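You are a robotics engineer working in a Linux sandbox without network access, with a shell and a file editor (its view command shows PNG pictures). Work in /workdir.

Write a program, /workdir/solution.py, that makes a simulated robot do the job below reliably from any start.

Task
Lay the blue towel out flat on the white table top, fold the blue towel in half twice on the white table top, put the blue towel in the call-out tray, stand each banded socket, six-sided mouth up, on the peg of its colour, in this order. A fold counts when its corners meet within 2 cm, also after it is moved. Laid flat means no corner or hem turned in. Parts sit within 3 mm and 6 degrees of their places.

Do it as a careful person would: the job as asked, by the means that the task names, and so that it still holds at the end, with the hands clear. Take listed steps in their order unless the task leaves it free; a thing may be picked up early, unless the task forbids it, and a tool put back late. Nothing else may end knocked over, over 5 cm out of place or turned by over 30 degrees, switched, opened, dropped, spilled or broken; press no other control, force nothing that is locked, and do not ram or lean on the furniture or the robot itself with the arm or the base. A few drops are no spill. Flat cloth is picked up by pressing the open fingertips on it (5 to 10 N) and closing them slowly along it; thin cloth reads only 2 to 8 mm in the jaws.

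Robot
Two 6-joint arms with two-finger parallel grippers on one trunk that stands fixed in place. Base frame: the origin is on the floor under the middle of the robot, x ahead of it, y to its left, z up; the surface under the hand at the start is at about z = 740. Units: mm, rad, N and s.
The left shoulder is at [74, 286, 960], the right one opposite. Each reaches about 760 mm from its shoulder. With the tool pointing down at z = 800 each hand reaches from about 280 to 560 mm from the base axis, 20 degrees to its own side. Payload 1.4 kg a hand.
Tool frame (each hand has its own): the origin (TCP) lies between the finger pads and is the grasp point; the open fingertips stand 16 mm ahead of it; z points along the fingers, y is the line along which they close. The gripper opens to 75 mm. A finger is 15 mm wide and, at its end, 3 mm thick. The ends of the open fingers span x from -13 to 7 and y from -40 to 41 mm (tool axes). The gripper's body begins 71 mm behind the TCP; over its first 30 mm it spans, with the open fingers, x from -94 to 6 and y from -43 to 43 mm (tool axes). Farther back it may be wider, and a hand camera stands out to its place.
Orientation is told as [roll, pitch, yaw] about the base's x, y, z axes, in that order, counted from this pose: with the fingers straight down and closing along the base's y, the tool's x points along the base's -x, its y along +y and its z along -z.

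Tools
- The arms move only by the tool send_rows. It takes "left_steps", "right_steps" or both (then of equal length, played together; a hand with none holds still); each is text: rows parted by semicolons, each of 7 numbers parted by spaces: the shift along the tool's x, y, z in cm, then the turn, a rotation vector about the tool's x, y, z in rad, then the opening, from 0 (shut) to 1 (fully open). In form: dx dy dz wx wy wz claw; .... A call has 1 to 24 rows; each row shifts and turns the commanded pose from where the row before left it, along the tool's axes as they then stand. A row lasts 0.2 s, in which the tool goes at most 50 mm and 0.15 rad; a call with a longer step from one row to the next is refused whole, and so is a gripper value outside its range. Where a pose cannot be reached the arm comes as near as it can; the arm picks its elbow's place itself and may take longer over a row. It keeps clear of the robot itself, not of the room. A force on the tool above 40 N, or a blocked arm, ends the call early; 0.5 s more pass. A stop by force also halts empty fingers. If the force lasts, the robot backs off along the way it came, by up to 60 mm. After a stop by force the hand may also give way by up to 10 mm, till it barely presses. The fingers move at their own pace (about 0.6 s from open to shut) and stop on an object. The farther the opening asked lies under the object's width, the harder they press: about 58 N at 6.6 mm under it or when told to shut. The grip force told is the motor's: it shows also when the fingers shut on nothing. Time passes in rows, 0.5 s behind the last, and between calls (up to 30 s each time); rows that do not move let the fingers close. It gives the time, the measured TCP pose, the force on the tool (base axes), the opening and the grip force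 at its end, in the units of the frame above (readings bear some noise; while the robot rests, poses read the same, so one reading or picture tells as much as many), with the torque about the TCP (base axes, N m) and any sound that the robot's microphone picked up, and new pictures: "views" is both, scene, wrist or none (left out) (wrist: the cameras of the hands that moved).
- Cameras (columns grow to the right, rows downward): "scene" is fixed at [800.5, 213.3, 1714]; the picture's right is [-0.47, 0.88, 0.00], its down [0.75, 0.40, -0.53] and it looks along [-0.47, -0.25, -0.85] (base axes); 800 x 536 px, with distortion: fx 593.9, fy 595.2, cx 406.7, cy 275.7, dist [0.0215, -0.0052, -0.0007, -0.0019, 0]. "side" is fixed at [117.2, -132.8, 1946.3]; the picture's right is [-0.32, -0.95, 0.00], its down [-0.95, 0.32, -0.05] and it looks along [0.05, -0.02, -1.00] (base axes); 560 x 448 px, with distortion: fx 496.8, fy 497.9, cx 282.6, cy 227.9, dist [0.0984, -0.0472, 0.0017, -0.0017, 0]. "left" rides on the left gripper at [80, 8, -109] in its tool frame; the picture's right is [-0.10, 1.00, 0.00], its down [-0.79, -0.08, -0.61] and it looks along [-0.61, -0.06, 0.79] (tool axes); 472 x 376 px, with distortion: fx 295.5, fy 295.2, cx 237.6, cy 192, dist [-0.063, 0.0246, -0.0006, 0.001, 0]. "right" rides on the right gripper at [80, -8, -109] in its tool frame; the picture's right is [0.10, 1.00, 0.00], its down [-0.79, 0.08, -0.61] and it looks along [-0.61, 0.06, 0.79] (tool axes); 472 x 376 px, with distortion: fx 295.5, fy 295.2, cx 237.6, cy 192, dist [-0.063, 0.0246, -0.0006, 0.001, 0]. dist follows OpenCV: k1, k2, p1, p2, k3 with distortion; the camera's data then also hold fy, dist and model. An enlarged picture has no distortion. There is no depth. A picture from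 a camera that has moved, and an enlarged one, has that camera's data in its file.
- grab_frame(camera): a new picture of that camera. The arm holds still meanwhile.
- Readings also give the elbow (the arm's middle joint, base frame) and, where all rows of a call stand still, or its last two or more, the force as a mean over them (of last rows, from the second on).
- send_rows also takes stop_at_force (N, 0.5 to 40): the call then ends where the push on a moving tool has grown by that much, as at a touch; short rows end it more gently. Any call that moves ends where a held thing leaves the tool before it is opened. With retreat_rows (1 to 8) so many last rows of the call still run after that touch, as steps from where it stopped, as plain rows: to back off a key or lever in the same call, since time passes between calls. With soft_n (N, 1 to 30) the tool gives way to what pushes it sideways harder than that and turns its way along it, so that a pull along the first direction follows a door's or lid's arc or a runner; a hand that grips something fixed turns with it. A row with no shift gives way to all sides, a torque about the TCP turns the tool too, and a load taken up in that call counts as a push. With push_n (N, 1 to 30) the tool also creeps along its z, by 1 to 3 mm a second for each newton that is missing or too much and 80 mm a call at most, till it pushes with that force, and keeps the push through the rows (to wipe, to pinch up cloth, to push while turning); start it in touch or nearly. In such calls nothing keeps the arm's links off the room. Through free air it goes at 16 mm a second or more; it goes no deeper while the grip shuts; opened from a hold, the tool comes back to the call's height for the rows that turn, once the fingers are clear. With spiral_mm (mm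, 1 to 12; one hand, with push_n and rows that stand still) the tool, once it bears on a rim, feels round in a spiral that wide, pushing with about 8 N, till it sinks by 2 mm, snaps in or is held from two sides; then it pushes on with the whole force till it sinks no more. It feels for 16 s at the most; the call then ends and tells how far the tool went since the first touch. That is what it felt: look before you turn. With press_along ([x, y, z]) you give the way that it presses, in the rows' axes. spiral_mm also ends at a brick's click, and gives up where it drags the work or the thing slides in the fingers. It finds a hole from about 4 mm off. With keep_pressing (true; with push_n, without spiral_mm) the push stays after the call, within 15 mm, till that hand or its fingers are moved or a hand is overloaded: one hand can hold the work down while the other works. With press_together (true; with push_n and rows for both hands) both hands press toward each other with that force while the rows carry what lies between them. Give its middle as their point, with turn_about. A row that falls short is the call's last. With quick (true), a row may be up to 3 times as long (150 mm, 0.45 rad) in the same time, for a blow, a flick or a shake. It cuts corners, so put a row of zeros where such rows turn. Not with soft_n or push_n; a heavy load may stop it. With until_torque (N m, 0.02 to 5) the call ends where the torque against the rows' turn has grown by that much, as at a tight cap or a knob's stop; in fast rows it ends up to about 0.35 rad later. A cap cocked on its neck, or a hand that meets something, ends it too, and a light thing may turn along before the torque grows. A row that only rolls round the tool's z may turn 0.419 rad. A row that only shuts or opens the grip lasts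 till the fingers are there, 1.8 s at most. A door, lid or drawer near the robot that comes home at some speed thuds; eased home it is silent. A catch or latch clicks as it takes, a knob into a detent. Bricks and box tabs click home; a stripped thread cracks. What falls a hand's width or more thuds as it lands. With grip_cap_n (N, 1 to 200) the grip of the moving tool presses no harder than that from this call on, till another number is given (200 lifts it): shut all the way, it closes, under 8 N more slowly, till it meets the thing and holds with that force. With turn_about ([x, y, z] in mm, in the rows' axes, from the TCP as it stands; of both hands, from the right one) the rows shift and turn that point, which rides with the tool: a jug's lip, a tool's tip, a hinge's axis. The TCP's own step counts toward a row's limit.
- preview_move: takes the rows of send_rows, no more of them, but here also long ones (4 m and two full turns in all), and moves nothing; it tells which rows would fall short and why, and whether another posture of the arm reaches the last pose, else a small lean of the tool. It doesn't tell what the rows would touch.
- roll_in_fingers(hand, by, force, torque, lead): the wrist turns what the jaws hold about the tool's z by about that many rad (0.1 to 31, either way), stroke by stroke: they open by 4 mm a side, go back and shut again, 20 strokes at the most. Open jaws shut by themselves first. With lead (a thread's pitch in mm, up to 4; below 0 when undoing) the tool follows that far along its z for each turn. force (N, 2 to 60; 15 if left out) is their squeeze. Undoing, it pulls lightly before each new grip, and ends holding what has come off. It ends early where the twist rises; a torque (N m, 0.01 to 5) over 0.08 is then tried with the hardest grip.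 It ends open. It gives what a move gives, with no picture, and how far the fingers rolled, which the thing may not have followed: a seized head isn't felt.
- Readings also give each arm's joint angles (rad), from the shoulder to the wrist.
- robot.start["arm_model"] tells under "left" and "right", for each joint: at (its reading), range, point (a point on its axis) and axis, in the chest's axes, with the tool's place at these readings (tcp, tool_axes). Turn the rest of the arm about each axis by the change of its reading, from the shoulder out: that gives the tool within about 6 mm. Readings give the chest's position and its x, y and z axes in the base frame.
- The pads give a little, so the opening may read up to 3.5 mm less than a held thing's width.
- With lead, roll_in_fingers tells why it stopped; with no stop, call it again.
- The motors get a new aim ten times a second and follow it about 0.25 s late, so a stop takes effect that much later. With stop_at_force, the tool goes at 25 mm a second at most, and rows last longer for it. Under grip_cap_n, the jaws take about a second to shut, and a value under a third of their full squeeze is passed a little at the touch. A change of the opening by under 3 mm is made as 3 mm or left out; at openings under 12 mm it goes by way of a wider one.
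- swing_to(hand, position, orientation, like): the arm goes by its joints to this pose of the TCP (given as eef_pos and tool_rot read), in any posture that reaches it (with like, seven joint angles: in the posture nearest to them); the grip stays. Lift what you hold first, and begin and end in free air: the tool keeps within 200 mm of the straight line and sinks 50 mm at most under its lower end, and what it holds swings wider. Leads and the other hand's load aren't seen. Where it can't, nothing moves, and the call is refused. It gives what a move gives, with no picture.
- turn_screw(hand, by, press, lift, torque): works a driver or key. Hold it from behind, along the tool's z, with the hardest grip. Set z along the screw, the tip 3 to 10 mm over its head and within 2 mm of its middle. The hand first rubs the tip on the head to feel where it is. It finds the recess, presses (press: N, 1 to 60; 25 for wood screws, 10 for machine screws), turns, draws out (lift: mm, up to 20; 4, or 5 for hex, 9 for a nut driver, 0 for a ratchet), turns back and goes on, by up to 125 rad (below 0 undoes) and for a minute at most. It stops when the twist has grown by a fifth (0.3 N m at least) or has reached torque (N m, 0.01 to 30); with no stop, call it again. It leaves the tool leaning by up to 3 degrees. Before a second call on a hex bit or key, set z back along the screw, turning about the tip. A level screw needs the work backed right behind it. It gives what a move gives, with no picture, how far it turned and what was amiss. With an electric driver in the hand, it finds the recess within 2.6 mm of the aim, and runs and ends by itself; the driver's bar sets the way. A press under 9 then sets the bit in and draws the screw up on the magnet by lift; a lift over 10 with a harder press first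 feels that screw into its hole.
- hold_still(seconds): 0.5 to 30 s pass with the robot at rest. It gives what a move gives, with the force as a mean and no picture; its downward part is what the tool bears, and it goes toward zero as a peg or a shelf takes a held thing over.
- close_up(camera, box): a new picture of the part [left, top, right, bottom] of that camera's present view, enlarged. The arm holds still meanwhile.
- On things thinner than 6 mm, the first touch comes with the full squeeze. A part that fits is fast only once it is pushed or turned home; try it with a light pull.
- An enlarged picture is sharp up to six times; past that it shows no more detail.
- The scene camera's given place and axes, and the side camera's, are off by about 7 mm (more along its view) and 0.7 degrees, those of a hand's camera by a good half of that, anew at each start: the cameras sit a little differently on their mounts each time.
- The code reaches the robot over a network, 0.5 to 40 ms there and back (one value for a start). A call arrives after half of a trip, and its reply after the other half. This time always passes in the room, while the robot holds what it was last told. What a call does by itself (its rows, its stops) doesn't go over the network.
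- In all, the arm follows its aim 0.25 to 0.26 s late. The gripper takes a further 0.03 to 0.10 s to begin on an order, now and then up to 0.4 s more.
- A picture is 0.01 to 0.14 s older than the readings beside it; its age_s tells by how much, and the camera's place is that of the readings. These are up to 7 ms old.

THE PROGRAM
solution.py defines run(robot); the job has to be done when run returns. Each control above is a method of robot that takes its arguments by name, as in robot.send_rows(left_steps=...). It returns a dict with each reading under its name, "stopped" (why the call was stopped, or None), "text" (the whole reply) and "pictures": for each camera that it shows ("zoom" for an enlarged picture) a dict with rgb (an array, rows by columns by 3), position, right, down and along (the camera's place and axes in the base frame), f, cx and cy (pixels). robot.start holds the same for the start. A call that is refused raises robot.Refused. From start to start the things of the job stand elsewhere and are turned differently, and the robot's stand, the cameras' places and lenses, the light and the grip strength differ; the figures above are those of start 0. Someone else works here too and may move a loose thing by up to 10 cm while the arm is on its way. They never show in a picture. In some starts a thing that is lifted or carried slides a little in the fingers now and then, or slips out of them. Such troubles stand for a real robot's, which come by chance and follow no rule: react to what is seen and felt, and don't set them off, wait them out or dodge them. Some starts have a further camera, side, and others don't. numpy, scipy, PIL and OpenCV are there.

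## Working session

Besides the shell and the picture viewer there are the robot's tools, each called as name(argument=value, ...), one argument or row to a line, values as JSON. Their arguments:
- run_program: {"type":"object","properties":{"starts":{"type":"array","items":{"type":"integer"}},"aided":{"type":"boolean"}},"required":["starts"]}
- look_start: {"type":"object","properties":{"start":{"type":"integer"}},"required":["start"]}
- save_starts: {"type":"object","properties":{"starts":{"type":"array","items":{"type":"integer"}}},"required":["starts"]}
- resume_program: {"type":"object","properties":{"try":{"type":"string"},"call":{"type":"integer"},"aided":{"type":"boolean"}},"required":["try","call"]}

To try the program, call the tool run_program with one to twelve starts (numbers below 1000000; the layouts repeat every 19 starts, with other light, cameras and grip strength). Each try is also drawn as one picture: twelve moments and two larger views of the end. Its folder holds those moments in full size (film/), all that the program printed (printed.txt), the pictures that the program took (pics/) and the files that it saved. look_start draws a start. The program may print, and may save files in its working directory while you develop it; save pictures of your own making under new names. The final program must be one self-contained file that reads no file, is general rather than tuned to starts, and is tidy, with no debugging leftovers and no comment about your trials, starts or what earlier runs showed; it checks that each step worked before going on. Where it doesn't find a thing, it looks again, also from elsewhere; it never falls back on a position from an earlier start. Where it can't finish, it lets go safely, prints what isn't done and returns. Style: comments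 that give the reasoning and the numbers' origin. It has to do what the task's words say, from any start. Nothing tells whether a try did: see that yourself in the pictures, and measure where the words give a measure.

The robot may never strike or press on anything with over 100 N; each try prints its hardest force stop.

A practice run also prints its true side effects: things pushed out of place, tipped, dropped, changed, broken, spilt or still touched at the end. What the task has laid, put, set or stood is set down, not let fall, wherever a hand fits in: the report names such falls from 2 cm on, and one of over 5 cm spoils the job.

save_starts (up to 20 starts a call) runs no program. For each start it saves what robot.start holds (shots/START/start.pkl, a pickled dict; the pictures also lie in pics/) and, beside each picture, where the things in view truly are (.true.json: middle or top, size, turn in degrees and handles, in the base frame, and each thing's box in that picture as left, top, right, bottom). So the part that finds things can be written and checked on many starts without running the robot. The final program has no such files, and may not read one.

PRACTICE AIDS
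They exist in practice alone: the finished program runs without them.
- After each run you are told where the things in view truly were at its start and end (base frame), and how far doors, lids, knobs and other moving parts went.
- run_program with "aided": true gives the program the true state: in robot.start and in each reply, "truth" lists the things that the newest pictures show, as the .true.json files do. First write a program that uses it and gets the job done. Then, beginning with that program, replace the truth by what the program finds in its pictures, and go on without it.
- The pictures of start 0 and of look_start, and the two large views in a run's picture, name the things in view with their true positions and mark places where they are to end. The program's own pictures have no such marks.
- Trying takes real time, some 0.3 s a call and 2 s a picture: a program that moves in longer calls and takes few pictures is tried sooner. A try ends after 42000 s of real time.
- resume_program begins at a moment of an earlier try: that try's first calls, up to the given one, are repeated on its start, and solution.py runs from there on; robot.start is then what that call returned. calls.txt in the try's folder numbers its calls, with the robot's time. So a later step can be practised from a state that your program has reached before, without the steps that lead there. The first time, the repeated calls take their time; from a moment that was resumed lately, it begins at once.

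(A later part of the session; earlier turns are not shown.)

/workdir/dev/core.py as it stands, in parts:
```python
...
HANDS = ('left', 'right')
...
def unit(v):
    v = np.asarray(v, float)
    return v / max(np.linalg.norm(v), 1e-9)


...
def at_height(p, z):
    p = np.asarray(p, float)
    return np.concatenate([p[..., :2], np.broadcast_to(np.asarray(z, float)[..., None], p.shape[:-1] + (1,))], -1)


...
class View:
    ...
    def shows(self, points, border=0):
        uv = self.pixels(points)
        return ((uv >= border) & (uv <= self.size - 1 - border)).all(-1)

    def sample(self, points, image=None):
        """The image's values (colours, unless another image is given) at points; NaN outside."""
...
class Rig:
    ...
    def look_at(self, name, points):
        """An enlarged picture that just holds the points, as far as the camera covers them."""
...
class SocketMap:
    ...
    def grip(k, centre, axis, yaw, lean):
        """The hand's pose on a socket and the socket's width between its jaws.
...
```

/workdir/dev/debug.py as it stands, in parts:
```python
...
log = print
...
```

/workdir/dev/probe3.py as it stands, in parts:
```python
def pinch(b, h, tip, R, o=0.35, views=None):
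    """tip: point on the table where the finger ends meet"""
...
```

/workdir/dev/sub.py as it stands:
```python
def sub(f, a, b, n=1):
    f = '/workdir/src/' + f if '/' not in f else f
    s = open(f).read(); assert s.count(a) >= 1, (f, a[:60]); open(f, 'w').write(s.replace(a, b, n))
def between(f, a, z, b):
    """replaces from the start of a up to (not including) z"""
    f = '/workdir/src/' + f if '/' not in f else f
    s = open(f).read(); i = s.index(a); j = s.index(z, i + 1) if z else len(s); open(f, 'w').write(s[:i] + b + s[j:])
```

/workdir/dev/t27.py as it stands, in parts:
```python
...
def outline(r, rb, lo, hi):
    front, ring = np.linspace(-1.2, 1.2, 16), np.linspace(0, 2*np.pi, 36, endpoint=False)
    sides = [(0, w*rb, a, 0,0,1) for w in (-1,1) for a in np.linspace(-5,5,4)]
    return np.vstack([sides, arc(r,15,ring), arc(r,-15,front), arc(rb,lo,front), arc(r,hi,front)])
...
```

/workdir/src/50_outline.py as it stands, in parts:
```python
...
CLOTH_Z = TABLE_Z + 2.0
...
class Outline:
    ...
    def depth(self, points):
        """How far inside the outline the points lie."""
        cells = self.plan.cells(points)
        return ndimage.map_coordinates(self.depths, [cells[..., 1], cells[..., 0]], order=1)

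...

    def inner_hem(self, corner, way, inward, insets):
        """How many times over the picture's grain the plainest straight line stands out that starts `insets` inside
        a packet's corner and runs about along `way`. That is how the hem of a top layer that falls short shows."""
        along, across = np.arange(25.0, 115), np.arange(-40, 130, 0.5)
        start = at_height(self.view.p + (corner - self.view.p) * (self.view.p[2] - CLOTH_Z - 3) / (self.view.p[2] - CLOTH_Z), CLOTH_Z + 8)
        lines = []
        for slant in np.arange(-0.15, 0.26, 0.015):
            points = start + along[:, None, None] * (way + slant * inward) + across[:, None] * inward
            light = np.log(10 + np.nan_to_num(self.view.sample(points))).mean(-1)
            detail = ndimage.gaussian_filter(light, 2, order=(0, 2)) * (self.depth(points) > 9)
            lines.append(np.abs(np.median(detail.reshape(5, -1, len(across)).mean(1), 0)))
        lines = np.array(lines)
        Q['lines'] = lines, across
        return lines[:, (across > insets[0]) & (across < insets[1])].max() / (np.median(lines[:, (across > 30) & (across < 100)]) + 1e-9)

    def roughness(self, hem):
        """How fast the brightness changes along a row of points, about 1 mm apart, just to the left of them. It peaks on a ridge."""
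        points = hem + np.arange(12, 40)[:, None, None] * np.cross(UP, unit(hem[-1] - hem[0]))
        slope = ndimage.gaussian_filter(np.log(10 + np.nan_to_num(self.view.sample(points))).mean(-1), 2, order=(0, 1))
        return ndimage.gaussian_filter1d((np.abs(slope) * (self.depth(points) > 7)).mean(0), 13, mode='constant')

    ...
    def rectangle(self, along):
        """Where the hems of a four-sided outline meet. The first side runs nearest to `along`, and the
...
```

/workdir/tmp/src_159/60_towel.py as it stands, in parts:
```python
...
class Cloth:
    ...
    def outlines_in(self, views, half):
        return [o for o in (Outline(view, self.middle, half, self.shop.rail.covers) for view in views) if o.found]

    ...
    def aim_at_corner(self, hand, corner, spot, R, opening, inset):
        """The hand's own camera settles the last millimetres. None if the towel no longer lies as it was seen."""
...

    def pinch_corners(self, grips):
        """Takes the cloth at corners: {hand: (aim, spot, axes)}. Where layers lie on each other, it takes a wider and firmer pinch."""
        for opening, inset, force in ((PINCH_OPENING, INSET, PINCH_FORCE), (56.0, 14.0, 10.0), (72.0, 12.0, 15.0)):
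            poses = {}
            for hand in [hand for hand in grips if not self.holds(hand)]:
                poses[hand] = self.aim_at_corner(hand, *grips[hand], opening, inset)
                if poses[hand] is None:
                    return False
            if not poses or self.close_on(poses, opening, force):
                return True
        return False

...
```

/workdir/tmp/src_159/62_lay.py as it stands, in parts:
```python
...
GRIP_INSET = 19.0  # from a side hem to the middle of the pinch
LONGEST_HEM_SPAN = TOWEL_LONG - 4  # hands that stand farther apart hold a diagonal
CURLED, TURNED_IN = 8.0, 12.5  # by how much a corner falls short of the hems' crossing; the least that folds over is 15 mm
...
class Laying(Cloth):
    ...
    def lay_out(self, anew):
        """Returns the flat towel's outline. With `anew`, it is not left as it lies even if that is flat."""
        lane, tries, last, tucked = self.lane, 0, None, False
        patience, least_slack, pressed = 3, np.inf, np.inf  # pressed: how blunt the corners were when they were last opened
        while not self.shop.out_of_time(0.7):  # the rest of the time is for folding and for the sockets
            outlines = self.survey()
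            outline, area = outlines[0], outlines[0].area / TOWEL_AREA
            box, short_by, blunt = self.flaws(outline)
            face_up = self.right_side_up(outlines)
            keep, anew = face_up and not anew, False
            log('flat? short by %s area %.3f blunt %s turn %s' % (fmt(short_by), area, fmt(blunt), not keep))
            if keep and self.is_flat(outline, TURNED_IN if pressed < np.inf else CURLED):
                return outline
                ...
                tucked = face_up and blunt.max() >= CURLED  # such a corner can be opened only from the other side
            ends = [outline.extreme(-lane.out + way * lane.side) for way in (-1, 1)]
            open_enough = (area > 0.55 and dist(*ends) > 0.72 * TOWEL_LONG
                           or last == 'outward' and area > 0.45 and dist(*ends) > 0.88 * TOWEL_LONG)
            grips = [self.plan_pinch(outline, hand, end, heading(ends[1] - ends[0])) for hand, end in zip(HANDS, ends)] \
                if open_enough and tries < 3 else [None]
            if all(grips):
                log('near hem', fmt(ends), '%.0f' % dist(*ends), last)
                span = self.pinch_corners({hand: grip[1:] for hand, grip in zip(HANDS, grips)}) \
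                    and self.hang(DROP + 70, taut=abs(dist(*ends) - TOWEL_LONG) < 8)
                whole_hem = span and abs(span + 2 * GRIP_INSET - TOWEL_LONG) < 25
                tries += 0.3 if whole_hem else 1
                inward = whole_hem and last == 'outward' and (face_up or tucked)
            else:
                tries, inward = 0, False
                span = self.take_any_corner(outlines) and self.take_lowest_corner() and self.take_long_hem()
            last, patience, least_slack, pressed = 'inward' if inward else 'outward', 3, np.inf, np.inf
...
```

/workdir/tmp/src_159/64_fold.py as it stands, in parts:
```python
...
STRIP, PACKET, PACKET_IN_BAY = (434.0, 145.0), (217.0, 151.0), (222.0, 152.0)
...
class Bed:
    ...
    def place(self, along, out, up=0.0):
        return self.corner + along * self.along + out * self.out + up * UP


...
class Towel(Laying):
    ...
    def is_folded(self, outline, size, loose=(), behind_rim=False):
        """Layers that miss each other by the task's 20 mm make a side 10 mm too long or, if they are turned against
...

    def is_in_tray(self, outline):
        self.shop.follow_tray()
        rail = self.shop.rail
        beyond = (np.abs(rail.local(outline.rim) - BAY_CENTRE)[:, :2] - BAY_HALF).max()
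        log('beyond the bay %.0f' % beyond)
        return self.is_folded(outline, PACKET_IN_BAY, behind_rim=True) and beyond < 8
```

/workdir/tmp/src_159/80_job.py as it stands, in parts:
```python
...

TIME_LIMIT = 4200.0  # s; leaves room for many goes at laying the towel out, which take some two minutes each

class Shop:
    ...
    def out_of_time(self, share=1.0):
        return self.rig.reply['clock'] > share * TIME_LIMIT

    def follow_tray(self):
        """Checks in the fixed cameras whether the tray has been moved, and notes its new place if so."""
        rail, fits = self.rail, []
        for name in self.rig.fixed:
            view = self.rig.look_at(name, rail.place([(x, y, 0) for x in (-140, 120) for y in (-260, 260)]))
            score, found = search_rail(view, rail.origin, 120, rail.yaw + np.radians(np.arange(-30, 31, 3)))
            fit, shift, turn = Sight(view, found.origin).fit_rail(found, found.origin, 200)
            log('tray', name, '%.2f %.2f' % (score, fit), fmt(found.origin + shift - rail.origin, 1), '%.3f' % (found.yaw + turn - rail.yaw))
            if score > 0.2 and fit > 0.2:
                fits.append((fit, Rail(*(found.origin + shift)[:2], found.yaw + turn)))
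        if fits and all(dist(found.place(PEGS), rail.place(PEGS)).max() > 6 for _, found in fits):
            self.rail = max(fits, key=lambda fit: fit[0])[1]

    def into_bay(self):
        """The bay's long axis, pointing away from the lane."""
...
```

View /workdir/tmp/a.png

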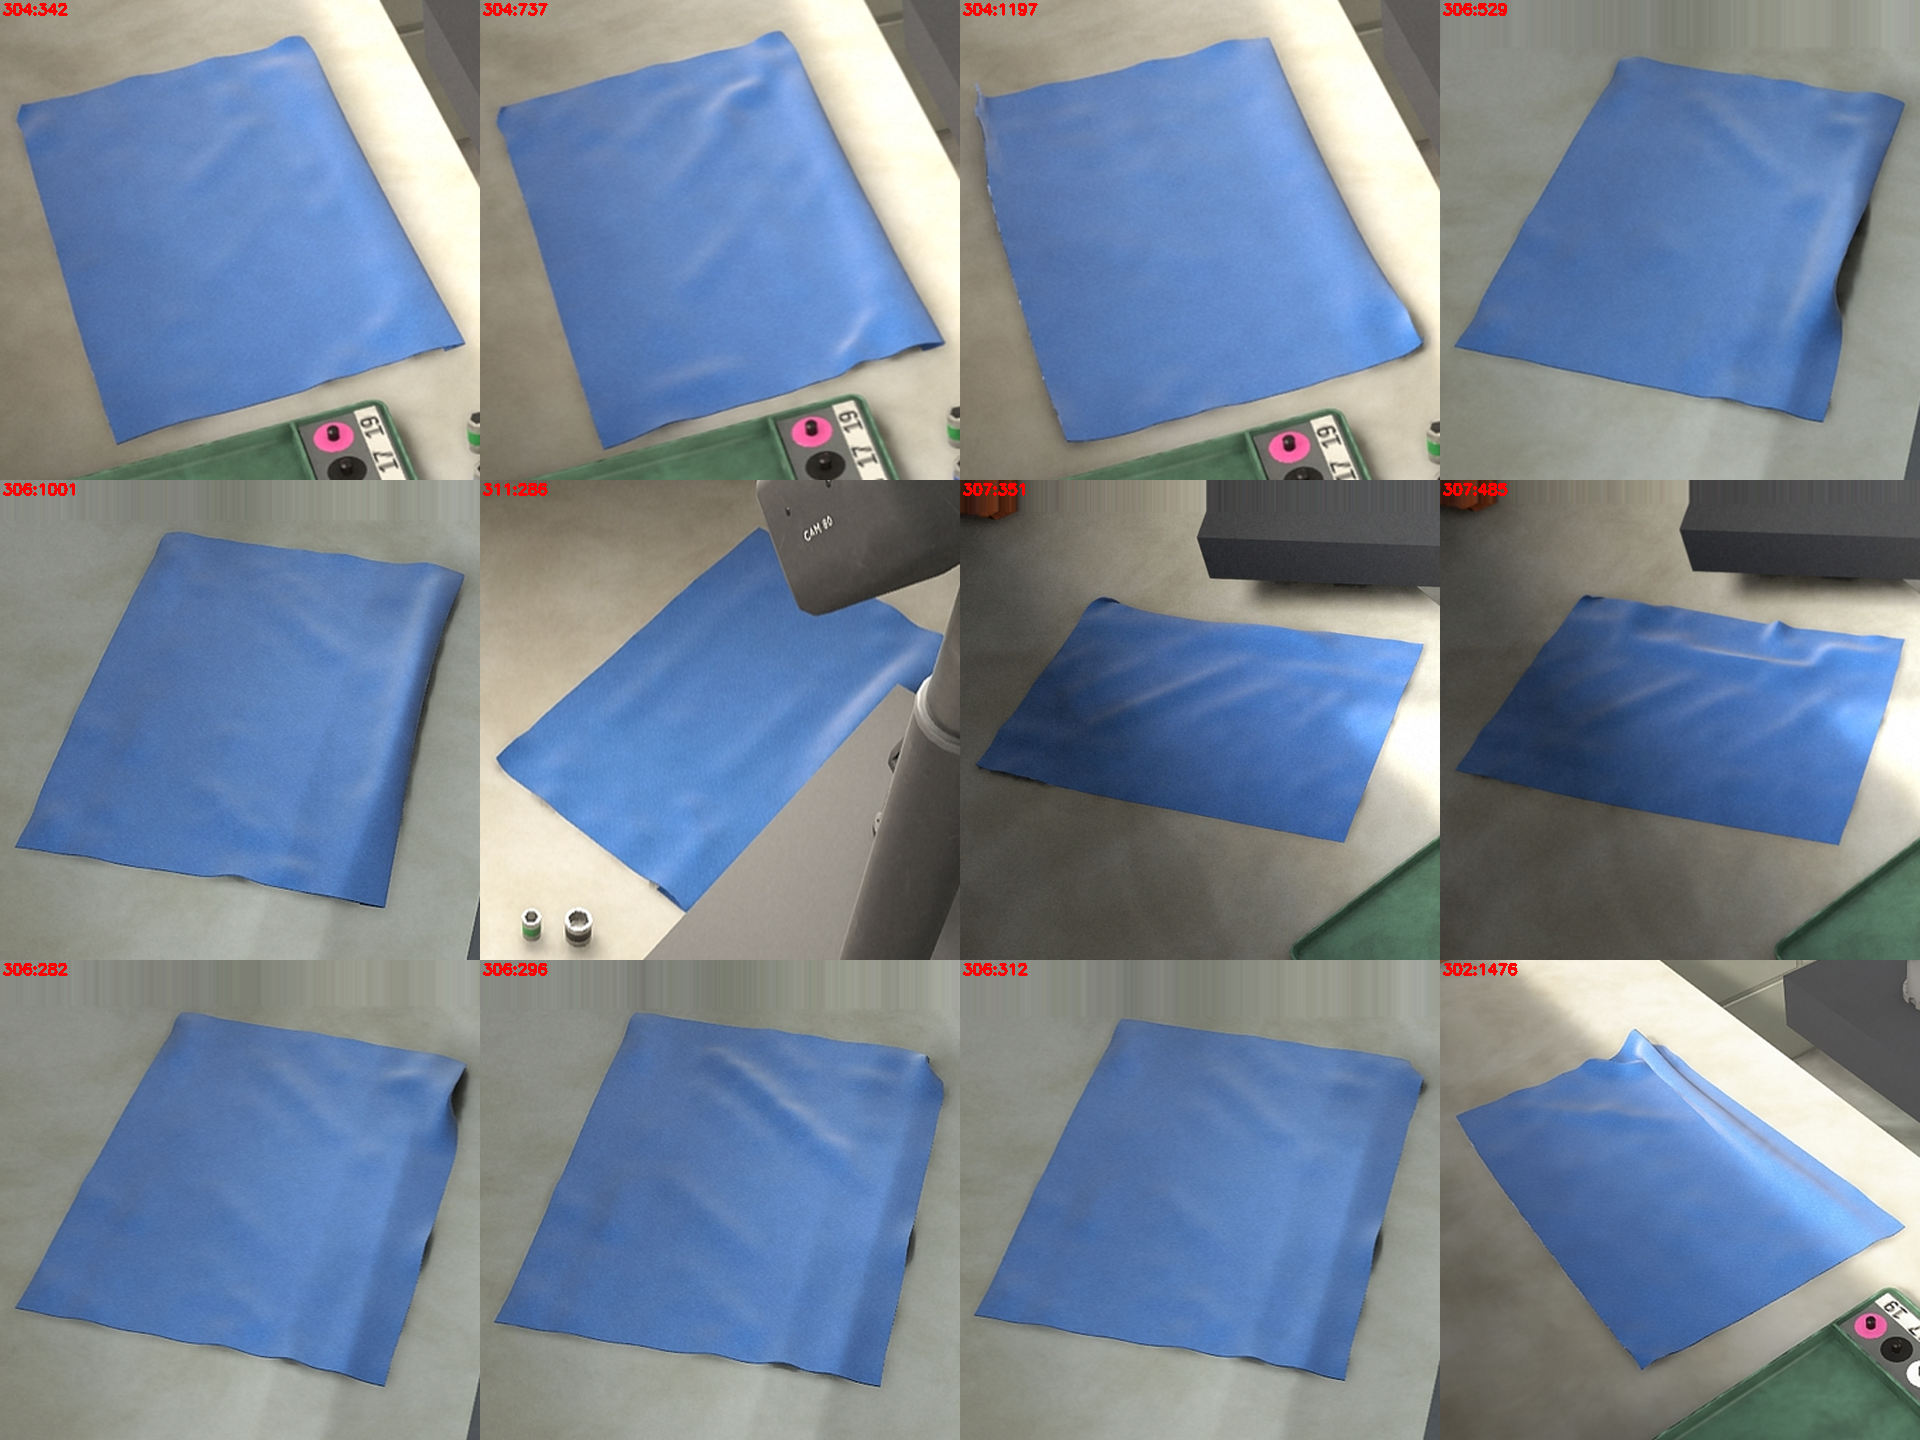

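```bash
cd /workdir/dev; python3 - <<'EOF'
from sub import *
between('50_outline.py', '    def inner_hem(', '    def roughness(', '''    def inner_hem(self, corner, way, inward):
        """How far inside a packet's corner the innermost straight line starts that runs about along `way`: the hem of
        a top layer that falls short. The picture's grain reaches five times its median along a line, a hem nine times or more."""
        along, across = np.arange(25.0, 115), np.arange(0, 100, 0.5)
        height = self.view.p[2] - CLOTH_Z  # in the bay, the lowest layer lies 3 mm over the outline's plane and the top one 8 mm
        start = at_height(self.view.p + (corner - self.view.p) * (height - 3) / height, CLOTH_Z + 8)
        lines = []
        for slant in np.arange(-0.15, 0.26, 0.015):
            points = start + along[:, None, None] * (way + slant * inward) + across[:, None] * inward
            light = np.log(10 + np.nan_to_num(self.view.sample(points))).mean(-1)
            detail = ndimage.gaussian_filter(light, 2, order=(0, 2)) * (self.depth(points) > 9)
            lines.append(np.abs(np.median(detail.reshape(5, -1, len(across)).mean(1), 0)))
        plainest, grain = np.max(lines, 0), np.median(np.array(lines)[:, across > 30])
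        peaks = (plainest == ndimage.maximum_filter1d(plainest, 37)) & (plainest > 7.5 * grain) & (across < 60)
        return max(across[peaks], default=0.0)

''')
sub('80_job.py', '''and notes its new place if so."""
        rail, fits = self.rail, []
        for name in self.rig.fixed:
            view = self.rig.look_at(name, rail.place([(x, y, 0) for x in (-140, 120) for y in (-260, 260)]))
''', '''and notes its new place if so. Returns the views."""
        rail, fits = self.rail, []
        views = [self.rig.look_at(name, rail.place([(x, y, 0) for x in (-140, 120) for y in (-260, 260)])) for name in self.rig.fixed]
        for view in views:
''')
sub('80_job.py', "log('tray', name, ", "log('tray', ")
sub('80_job.py', '''            self.rail = max(fits, key=lambda fit: fit[0])[1]
''', '''            self.rail = max(fits, key=lambda fit: fit[0])[1]
        return views
''')
sub('64_fold.py', '''    def is_in_tray(self, outline):
        self.shop.follow_tray()
        rail = self.shop.rail
''', '''    def is_in_tray(self, outline):
        """The grip on the spine can draw the top layer back without changing the outline, so closer views must show its hems in place."""
        closer = self.outlines_in(self.shop.follow_tray(), 220)
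        rail = self.shop.rail
''')
sub('64_fold.py', '''        return self.is_folded(outline, PACKET_IN_BAY, behind_rim=True) and beyond < 8
''', '''        short = [close.inner_hem(box[2], unit(box[a] - box[2]), unit(box[b] - box[2])) for close in closer if close.view.shows(close.rim, 3).all()
                 for box in [close.rectangle(self.along)] for a, b in ((1, 3), (3, 1))]
        log('top short by', short)
        return self.is_folded(outline, PACKET_IN_BAY, behind_rim=True) and beyond < 8 and max(short, default=0) < 22  # 20 mm and the blur
''')
sub('60_towel.py', '''    def pinch_corners(self, grips):
        """Takes the cloth at corners: {hand: (aim, spot, axes)}. Where layers lie on each other, it takes a wider and firmer pinch."""
''', '''    def pinch_corners(self, grips, from_hem=0.0):
        """Takes the cloth at corners, {hand: (aim, spot, axes)}, with the ridge at least `from_hem` inside the outline.
        Where layers lie on each other, it takes a wider and firmer pinch."""
''')
sub('60_towel.py', "self.aim_at_corner(hand, *grips[hand], opening, inset)", "self.aim_at_corner(hand, *grips[hand], max(opening, 2 * (from_hem - inset - 1.5)), inset)")
sub('62_lay.py', "self.pinch_corners({hand: grip[1:] for hand, grip in zip(HANDS, grips)})", "self.pinch_corners({hand: grip[1:] for hand, grip in zip(HANDS, grips)}, RIDGE_INSET)")
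sub('62_lay.py', "LONGEST_HEM_SPAN =", "RIDGE_INSET = 42.0  # from the long hem; the towel bends about every 21 mm, and a hem that ends up in the jaws lands turned under\nLONGEST_HEM_SPAN =")
sub('80_job.py', "TIME_LIMIT = 4200.0", "TIME_LIMIT = 10000.0")
sub('62_lay.py', "out_of_time(0.7)", "out_of_time(0.85)")
EOF
grep -n "out_of_time" ../src/*.py | cut -c1-160; grep -c "def roughness" ../src/50_outline.py; cat debug.py | cut -c1-190
```

```text
../src/62_lay.py:35:        while not self.shop.out_of_time(0.85):  # the rest of the time is for folding and for the sockets
../src/62_lay.py:83:        return twill > 0 or self.shop.out_of_time(0.65)
../src/74_handle.py:203:            if k not in self.places or done() or self.shop.out_of_time():
../src/74_handle.py:225:            if not waiting or self.shop.out_of_time():
../src/80_job.py:33:    def out_of_time(self, share=1.0):
1


# ---- dev only ----
import time, pickle
from itertools import islice
from scipy.optimize import linear_sum_assignment
np.set_printoptions(suppress=True, linewidth=200)
def fmt(a, n=0):
    a = np.round(np.asarray(a, float), n)
    return str((a.astype(int) if n == 0 else a).tolist()).replace(' ', '')
import builtins
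_log = open('log.txt', 'w') if __name__ != 'offline' else None
def print(*a, loud=False, **k):
    builtins.print(*a, file=_log, flush=True, **k)
    if loud: builtins.print(*a, **k)
log = print
class Dbg:
    cal = None
    truth = {}; n = 0; verbose = True; views = []; t0 = time.time(); rig = None
_call = Rig.call
def _dcall(self, control, **a):
    t = time.time(); r = _call(self, control, **a); Dbg.n += 1; Dbg.rig = self
    for th in r.get('truth') or []:
        Dbg.truth[th['name'] + ('_bay' if th['name'] == 'call-out tray' and 'top' in th else '')] = th
    if control == 'send_rows' and (Dbg.verbose or r['stopped']):
        hs = [h for h in HANDS if h + '_steps' in a]
        print('  #%d t%.0f' % (Dbg.n, r['clock']), 'r%d' % (a[hs[0] + '_steps'].count(';') + 1), ' | '.join('%s %s F%s o%.1f g%.0f' % (h[0], fmt(self.tip(h)), fmt(r[h + '_force']), r[h + '_o
    return r
Rig.call = _dcall
def _keep(f):
    def g(self, name, *a):
        v = f(self, name, *a)
        Dbg.views.append(dict(n=Dbg.n, name=name, p=v.p, R=v.R, pic={k: x for k, x in v.picture.items() if k != 'rgb'}, poses={h: self.pose(h) for h in HANDS}, truth=dict(Dbg.truth), corners
        v.n = Dbg.n; cv2.imwrite('v%03d_%s.jpg' % (Dbg.n, name), v.rgb[..., ::-1], [cv2.IMWRITE_JPEG_QUALITY, 93, cv2.IMWRITE_JPEG_SAMPLING_FACTOR, cv2.IMWRITE_JPEG_SAMPLING_FACTOR_444])
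        pickle.dump(Dbg.views, open('views.pkl', 'wb'))
        return v
    return g
Rig.look = _keep(Rig.look); Rig.look_at = _keep(Rig.look_at)
def true_corners(show=True):
    t = Dbg.truth.get('blue towel')
    if t is None: return None
    c = mine(t['own_corners'])
    if show: print('     towel', fmt(c), t['lies_open'], 'top', t['top_z'], 'apart', fmt(sorted(np.linalg.norm(c[i] - c[j]) for i in range(4) for j in range(i)), 0)[1:-1].split(',')[1::4])
    return c
def mine(p):
    T = Dbg.truth['call-out tray_bay']; Q = rot([0, 0, np.radians(T['yaw'] + 90)])
    return Dbg.cal.rail.place((np.asarray(p, float) - T['top']) @ Q + BAY_CENTRE)
_ci = Calibration.__init__
def _dci(self, rig):
    _ci(self, rig); Dbg.cal = self
    for th in rig.robot.start.get('truth') or []:
        Dbg.truth[th['name'] + ('_bay' if th['name'] == 'call-out tray' and 'top' in th else '')] = th
Calibration.__init__ = _dci
def save_state(rig, cal, **more):
    pickle.dump(dict(arms={h: (a.error, a.mount) for h, a in rig.arms.items()}, fixed={n: (v.picture, v.p, v.R) for n, v in rig.fixed.items()},
        lenses={n: v.picture for n, v in rig.lenses.items()}, rail=(*cal.rail.origin[:2], cal.rail.yaw), truth=Dbg.truth, **more), open('state.pkl', 'wb'))
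def load_state(robot, path, n=0):
    s = pickle.load(open(path, 'rb'))
    rig = Rig.__new__(Rig); rig.robot = robot; rig.reply = robot.start; rig.arms = {}; rig.at_rest = False
    for h in HANDS:
        a = Arm.__new__(Arm); a.hand = h; a.error, a.mount = s['arms'][h]; rig.arms[h] = a
    rig.fixed = {n: View(*v) for n, v in s['fixed'].items()}; rig.lenses = {n: View(p) for n, p in s['lenses'].items()}
    if 'left_opening' in robot.start:
        rig.jaws = {h: 0.0 if robot.start[h + '_gripper_force'] > 3 else min(75.0, robot.start[h + '_opening']) for h in HANDS}
    Dbg.truth.update(s.get('truth', {})); cal = Calibration(rig); cal.rail = Rail(*s['rail']); Dbg.n = n; Dbg.rig = rig
    pickle.dump(s, open('state.pkl', 'wb'))
    return rig, cal, s
def restore(robot):
    """Claims the first queued experiment whose moment matches the clock."""
    import glob, os
    for f in sorted(glob.glob('/workdir/tmp/queue/*.pkl')):
        q = pickle.load(open(f, 'rb'))
        t = float(open('/workdir/runs/%s/calls.txt' % q['run']).read().split('\n')[q['call'] - 1].split()[1])
        if abs(t - robot.start['clock']) < 0.11:
            try: os.rename(f, f + '.done')
            except OSError: continue
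            break
    else: raise SystemExit('nothing queued')
    rig, cal, s = load_state(robot, '/workdir/runs/%s/state.pkl' % q['run'], q['call'])
    shop = Shop.__new__(Shop); shop.rig, shop.rail = rig, cal.rail; rig.ground = shop.ground
    shop.edge = TableEdge.__new__(TableEdge); vars(shop.edge).update(s['edge'])
    shop.lane = Lane.__new__(Lane); vars(shop.lane).update(s['lane']); shop.sockets = {COLOURS.index(k) if isinstance(k, str) else k: p for k, p in s['sockets'].items()}; shop.bay_filling = 
    print('EXP', q, loud=True); Q.update(q)
    return rig, shop, q
def true_sockets(): return {COLOURS.index(k.split()[0]): mine(t['centre']) for k, t in Dbg.truth.items() if 'socket' in k}
def check_sockets(s):
    if not Dbg.truth: return
    T = true_sockets()
    print('   err', ' '.join('%s %s t%d' % (COLOURS[k][:3], fmt(s.places[k] - T[k]) if k in s.places else 'MISSING', Dbg.truth[COLOURS[k] + ' banded socket']['tilt']) for k in T if k not in 
def check_one(k, centre):
    if Dbg.truth: print('   true', fmt(true_sockets()[k] - centre, 1), 't%d' % Dbg.truth[COLOURS[k] + ' banded socket']['tilt'], '#%d' % Dbg.n)
def check_held(k, move):
    if Dbg.truth: print('   would end off by', fmt(true_sockets()[k] + move - Dbg.cal.rail.place(PEGS[k]) - 15 * UP, 1))
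_sv = Cloth.survey
def _dsv(self, **k):
    o = _sv(self, **k); print('survey at', Dbg.n, len(o)); true_corners(); return o
Cloth.survey = _dsv
Q = {}
def snap(t, what, bed=None):
    rig = t.rig; c = np.mean([rig.tip(h) for h in HANDS if t.holds(h)] or [t.middle], 0)
    rig.look_at('scene', [at_height(c, z) + (x, y, 0) for x in (-150, 150) for y in (-200, 200) for z in (740, 880)])
    Dbg.bed = bed = bed or getattr(Dbg, 'bed', None); c = true_corners(False)
    if bed is None or c is None: print('SNAP', what, Dbg.n, end=''); return true_corners()
    A = np.array([bed.along, bed.out, UP]); f = lambda p: fmt((p - bed.corner) @ A.T)
    print('SNAP', what, Dbg.n, f(c), ' '.join('%s%s o%.1f' % (h[0], f(rig.tip(h)), rig.opening(h)) for h in HANDS if dist(rig.tip(h), rig.parked(h)[0]) > 40), 'gap %.0f' % rig.arm_gap({}), l
def guarded(f):
    import traceback
    def g(robot):
        try: f(robot)
        except Exception: traceback.print_exc(file=_log); print('CRASH', ' '.join(traceback.format_exc().split('\n')[-5:])[-300:], loud=True)
    return g
def metrics(what, t):
    c = true_corners(False)
    if c is None: return print('RES %-6s' % what, 't%.0f #%d' % (t.rig.reply['clock'], Dbg.n), loud=True)
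    D = np.linalg.norm(c[:, None] - c, axis=-1)
    print('RES %-6s' % what, 't%.0f #%d' % (t.rig.reply['clock'], Dbg.n), 'open', Dbg.truth['blue towel']['lies_open'], 'd01 %.0f d23 %.0f d03 %.0f d12 %.0f d02 %.0f d13 %.0f' % (D[0, 1], D[
    return D
def fold_data(t, state):
    metrics('state%d' % state, t); rig = t.rig
    if state >= 2 and Dbg.truth and Q.get('data'):
        for name in rig.fixed: rig.look_at(name, [t.middle + (x, y, 0) for x in (-150, 150) for y in (-150, 150)])
        c = true_corners(False)
        if np.ptp(c, axis=0).max() < 60:
            c = c.mean(0); hand = min(HANDS, key=lambda h: dist(c, SHOULDER[h])); yaw = heading(c - SHOULDER[hand])
            rig.move({hand: rig.way_to(hand, *rig.within_reach(hand, c + 90 * UP + 20 * toward(yaw), aim(yaw, 0.3)))}, speed=240, rest=1)
            rig.look_at(hand, c + 60 * BOX); rig.park()
        print('fold data till', Dbg.n)

_mosaic = mosaic
def mosaic(plan, pieces):
    v = _mosaic(plan, pieces); cv2.imwrite('m%04d.jpg' % Dbg.n, np.nan_to_num(v.rgb)[..., ::-1].astype(np.uint8)); return v
```

```bash
cd /workdir; ls; ls dev | head -150; cat build.sh; cat dev/p57.py; wc -l src/*.py
```

```text
build.sh
dev
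pics
runs
shots
solution.py
src
start0
tmp
c2.py
c3.py
c4.py
cal1.py
cal2.py
cal3.py
cal4.py
core.py
crop.py
d1.py
d2.py
d3.py
debug.py
dog.py
f1.py
f2.py
flat.py
kin.py
lay.py
lay2.py
lay3.py
lay4.py
lg.sh
lib0.py
m.py
mock.py
off.py
old2_64_fold.py
old3_64_fold.py
old_64_fold.py
own.py
p10.py
p11.py
p12.py
p13.py
p14.py
p15.py
p16.py
p17.py
p18.py
p19.py
p20.py
p21.py
p22.py
p23.py
p24.py
p25.py
p26.py
p27.py
p28.py
p29.py
p30.py
p31.py
p32.py
p33.py
p34.py
p35.py
p36.py
p37.py
p38.py
p39.py
p40.py
p41.py
p42.py
p43.py
p44.py
p45.py
p46.py
p47.py
p48.py
p49.py
p50.py
p51.py
p52.py
p53.py
p54.py
p55.py
p56.py
p57.py
p6.py
p7.py
p8.py
p9.py
packs.py
pc.py
probe1.py
probe2.py
probe3.py
probe4.py
probe5.py
q.py
r1.py
r10.py
r2.py
r3.py
r4.py
r5.py
r6.py
r7.py
r8.py
r9.py
s1.py
s10.py
s11.py
s12.py
s13.py
s14.py
s15.py
s16.py
s17.py
s2.py
s3.py
s4.py
s5.py
s6.py
s7.py
s8.py
s9.py
shear.py
sheet.py
short.py
smoke.py
sn.sh
snaps.sh
strip.py
sub.py
t1.py
t10.py
t11.py
t12.py
t13.py
t14.py
t15.py
t16.py
t17.py
t18.py
t19.py
t2.py
t20.py
t21.py
t22.py
t23.py
t24.py
t25.py
t26.py
t27.py
t28.py
t29.py
t3.py
t30.py
#!/bin/bash
# build.sh            -> final program;  build.sh dev/x.py -> with debug hooks and that run()
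cd /workdir
if [ -z "$1" ]; then python3 dev/strip.py; else cat src/[0-9]*.py dev/debug.py "$@" > solution.py; fi
python3 -c "import ast;ast.parse(open('solution.py').read())"
cat src/[0-9]*.py > dev/core.py
python3 - <<'PY'
import ast, collections, glob
t = ast.parse(''.join(open(f).read() for f in sorted(glob.glob('/workdir/src/[0-9]*.py')))); c = collections.Counter()
for n in t.body:
    if isinstance(n, ast.Assign): c.update(x.id for x in ast.walk(n.targets[0]) if isinstance(x, ast.Name))
    elif isinstance(n, (ast.FunctionDef, ast.ClassDef)): c[n.name] += 1
if max(c.values()) > 1: print('DUPLICATE NAMES', [k for k, v in c.items() if v > 1])
PY
_run = run
_T = Towel.__init__
def _dT(self, shop):
    save_state(shop.rig, Dbg.cal, edge=vars(shop.edge), lane=vars(shop.lane), sockets=shop.sockets); print('towel begins at', Dbg.n, 't%.0f' % shop.rig.reply['clock'], 'lane', fmt(shop.lane.origin), fmt(shop.lane.out, 2), shop.lane.depth)
    Dbg.verbose = True; Dbg.shop = shop; _T(self, shop)
Towel.__init__ = _dT
_L = Laying.lay_out
def _dL(self, anew):
    o = _L(self, anew); metrics('flat', self); return o
Laying.lay_out = _dL
STOP_AT = 640
Shop.out_of_time = lambda self, share=1.0: share > 0.6 and self.rig.reply['clock'] > STOP_AT
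_S = Sockets.stand_all
Sockets.stand_all = lambda self: _S(self) if self.rig.reply['clock'] < 0 else []
@guarded
def run(robot):
    _run(robot); Dbg.rig.look('scene')
    print('RES end t%.0f' % Dbg.rig.reply['clock'], 'wall %.0f' % (time.time() - Dbg.t0), loud=True)
_plain_survey = Cloth.survey
def _stop_survey(self, **k):
    o = _plain_survey(self, **k)
    if self.rig.reply['clock'] > 735: raise GiveUp('stop')
    return o
Cloth.survey = _stop_survey
   148 src/10_geometry.py
    81 src/20_view.py
   334 src/30_rig.py
   268 src/40_rail.py
    78 src/45_table.py
   245 src/50_outline.py
   271 src/60_towel.py
   350 src/62_lay.py
   311 src/64_fold.py
   203 src/70_sight.py
   309 src/72_sockets.py
   231 src/74_handle.py
    99 src/80_job.py
  2928 total
```

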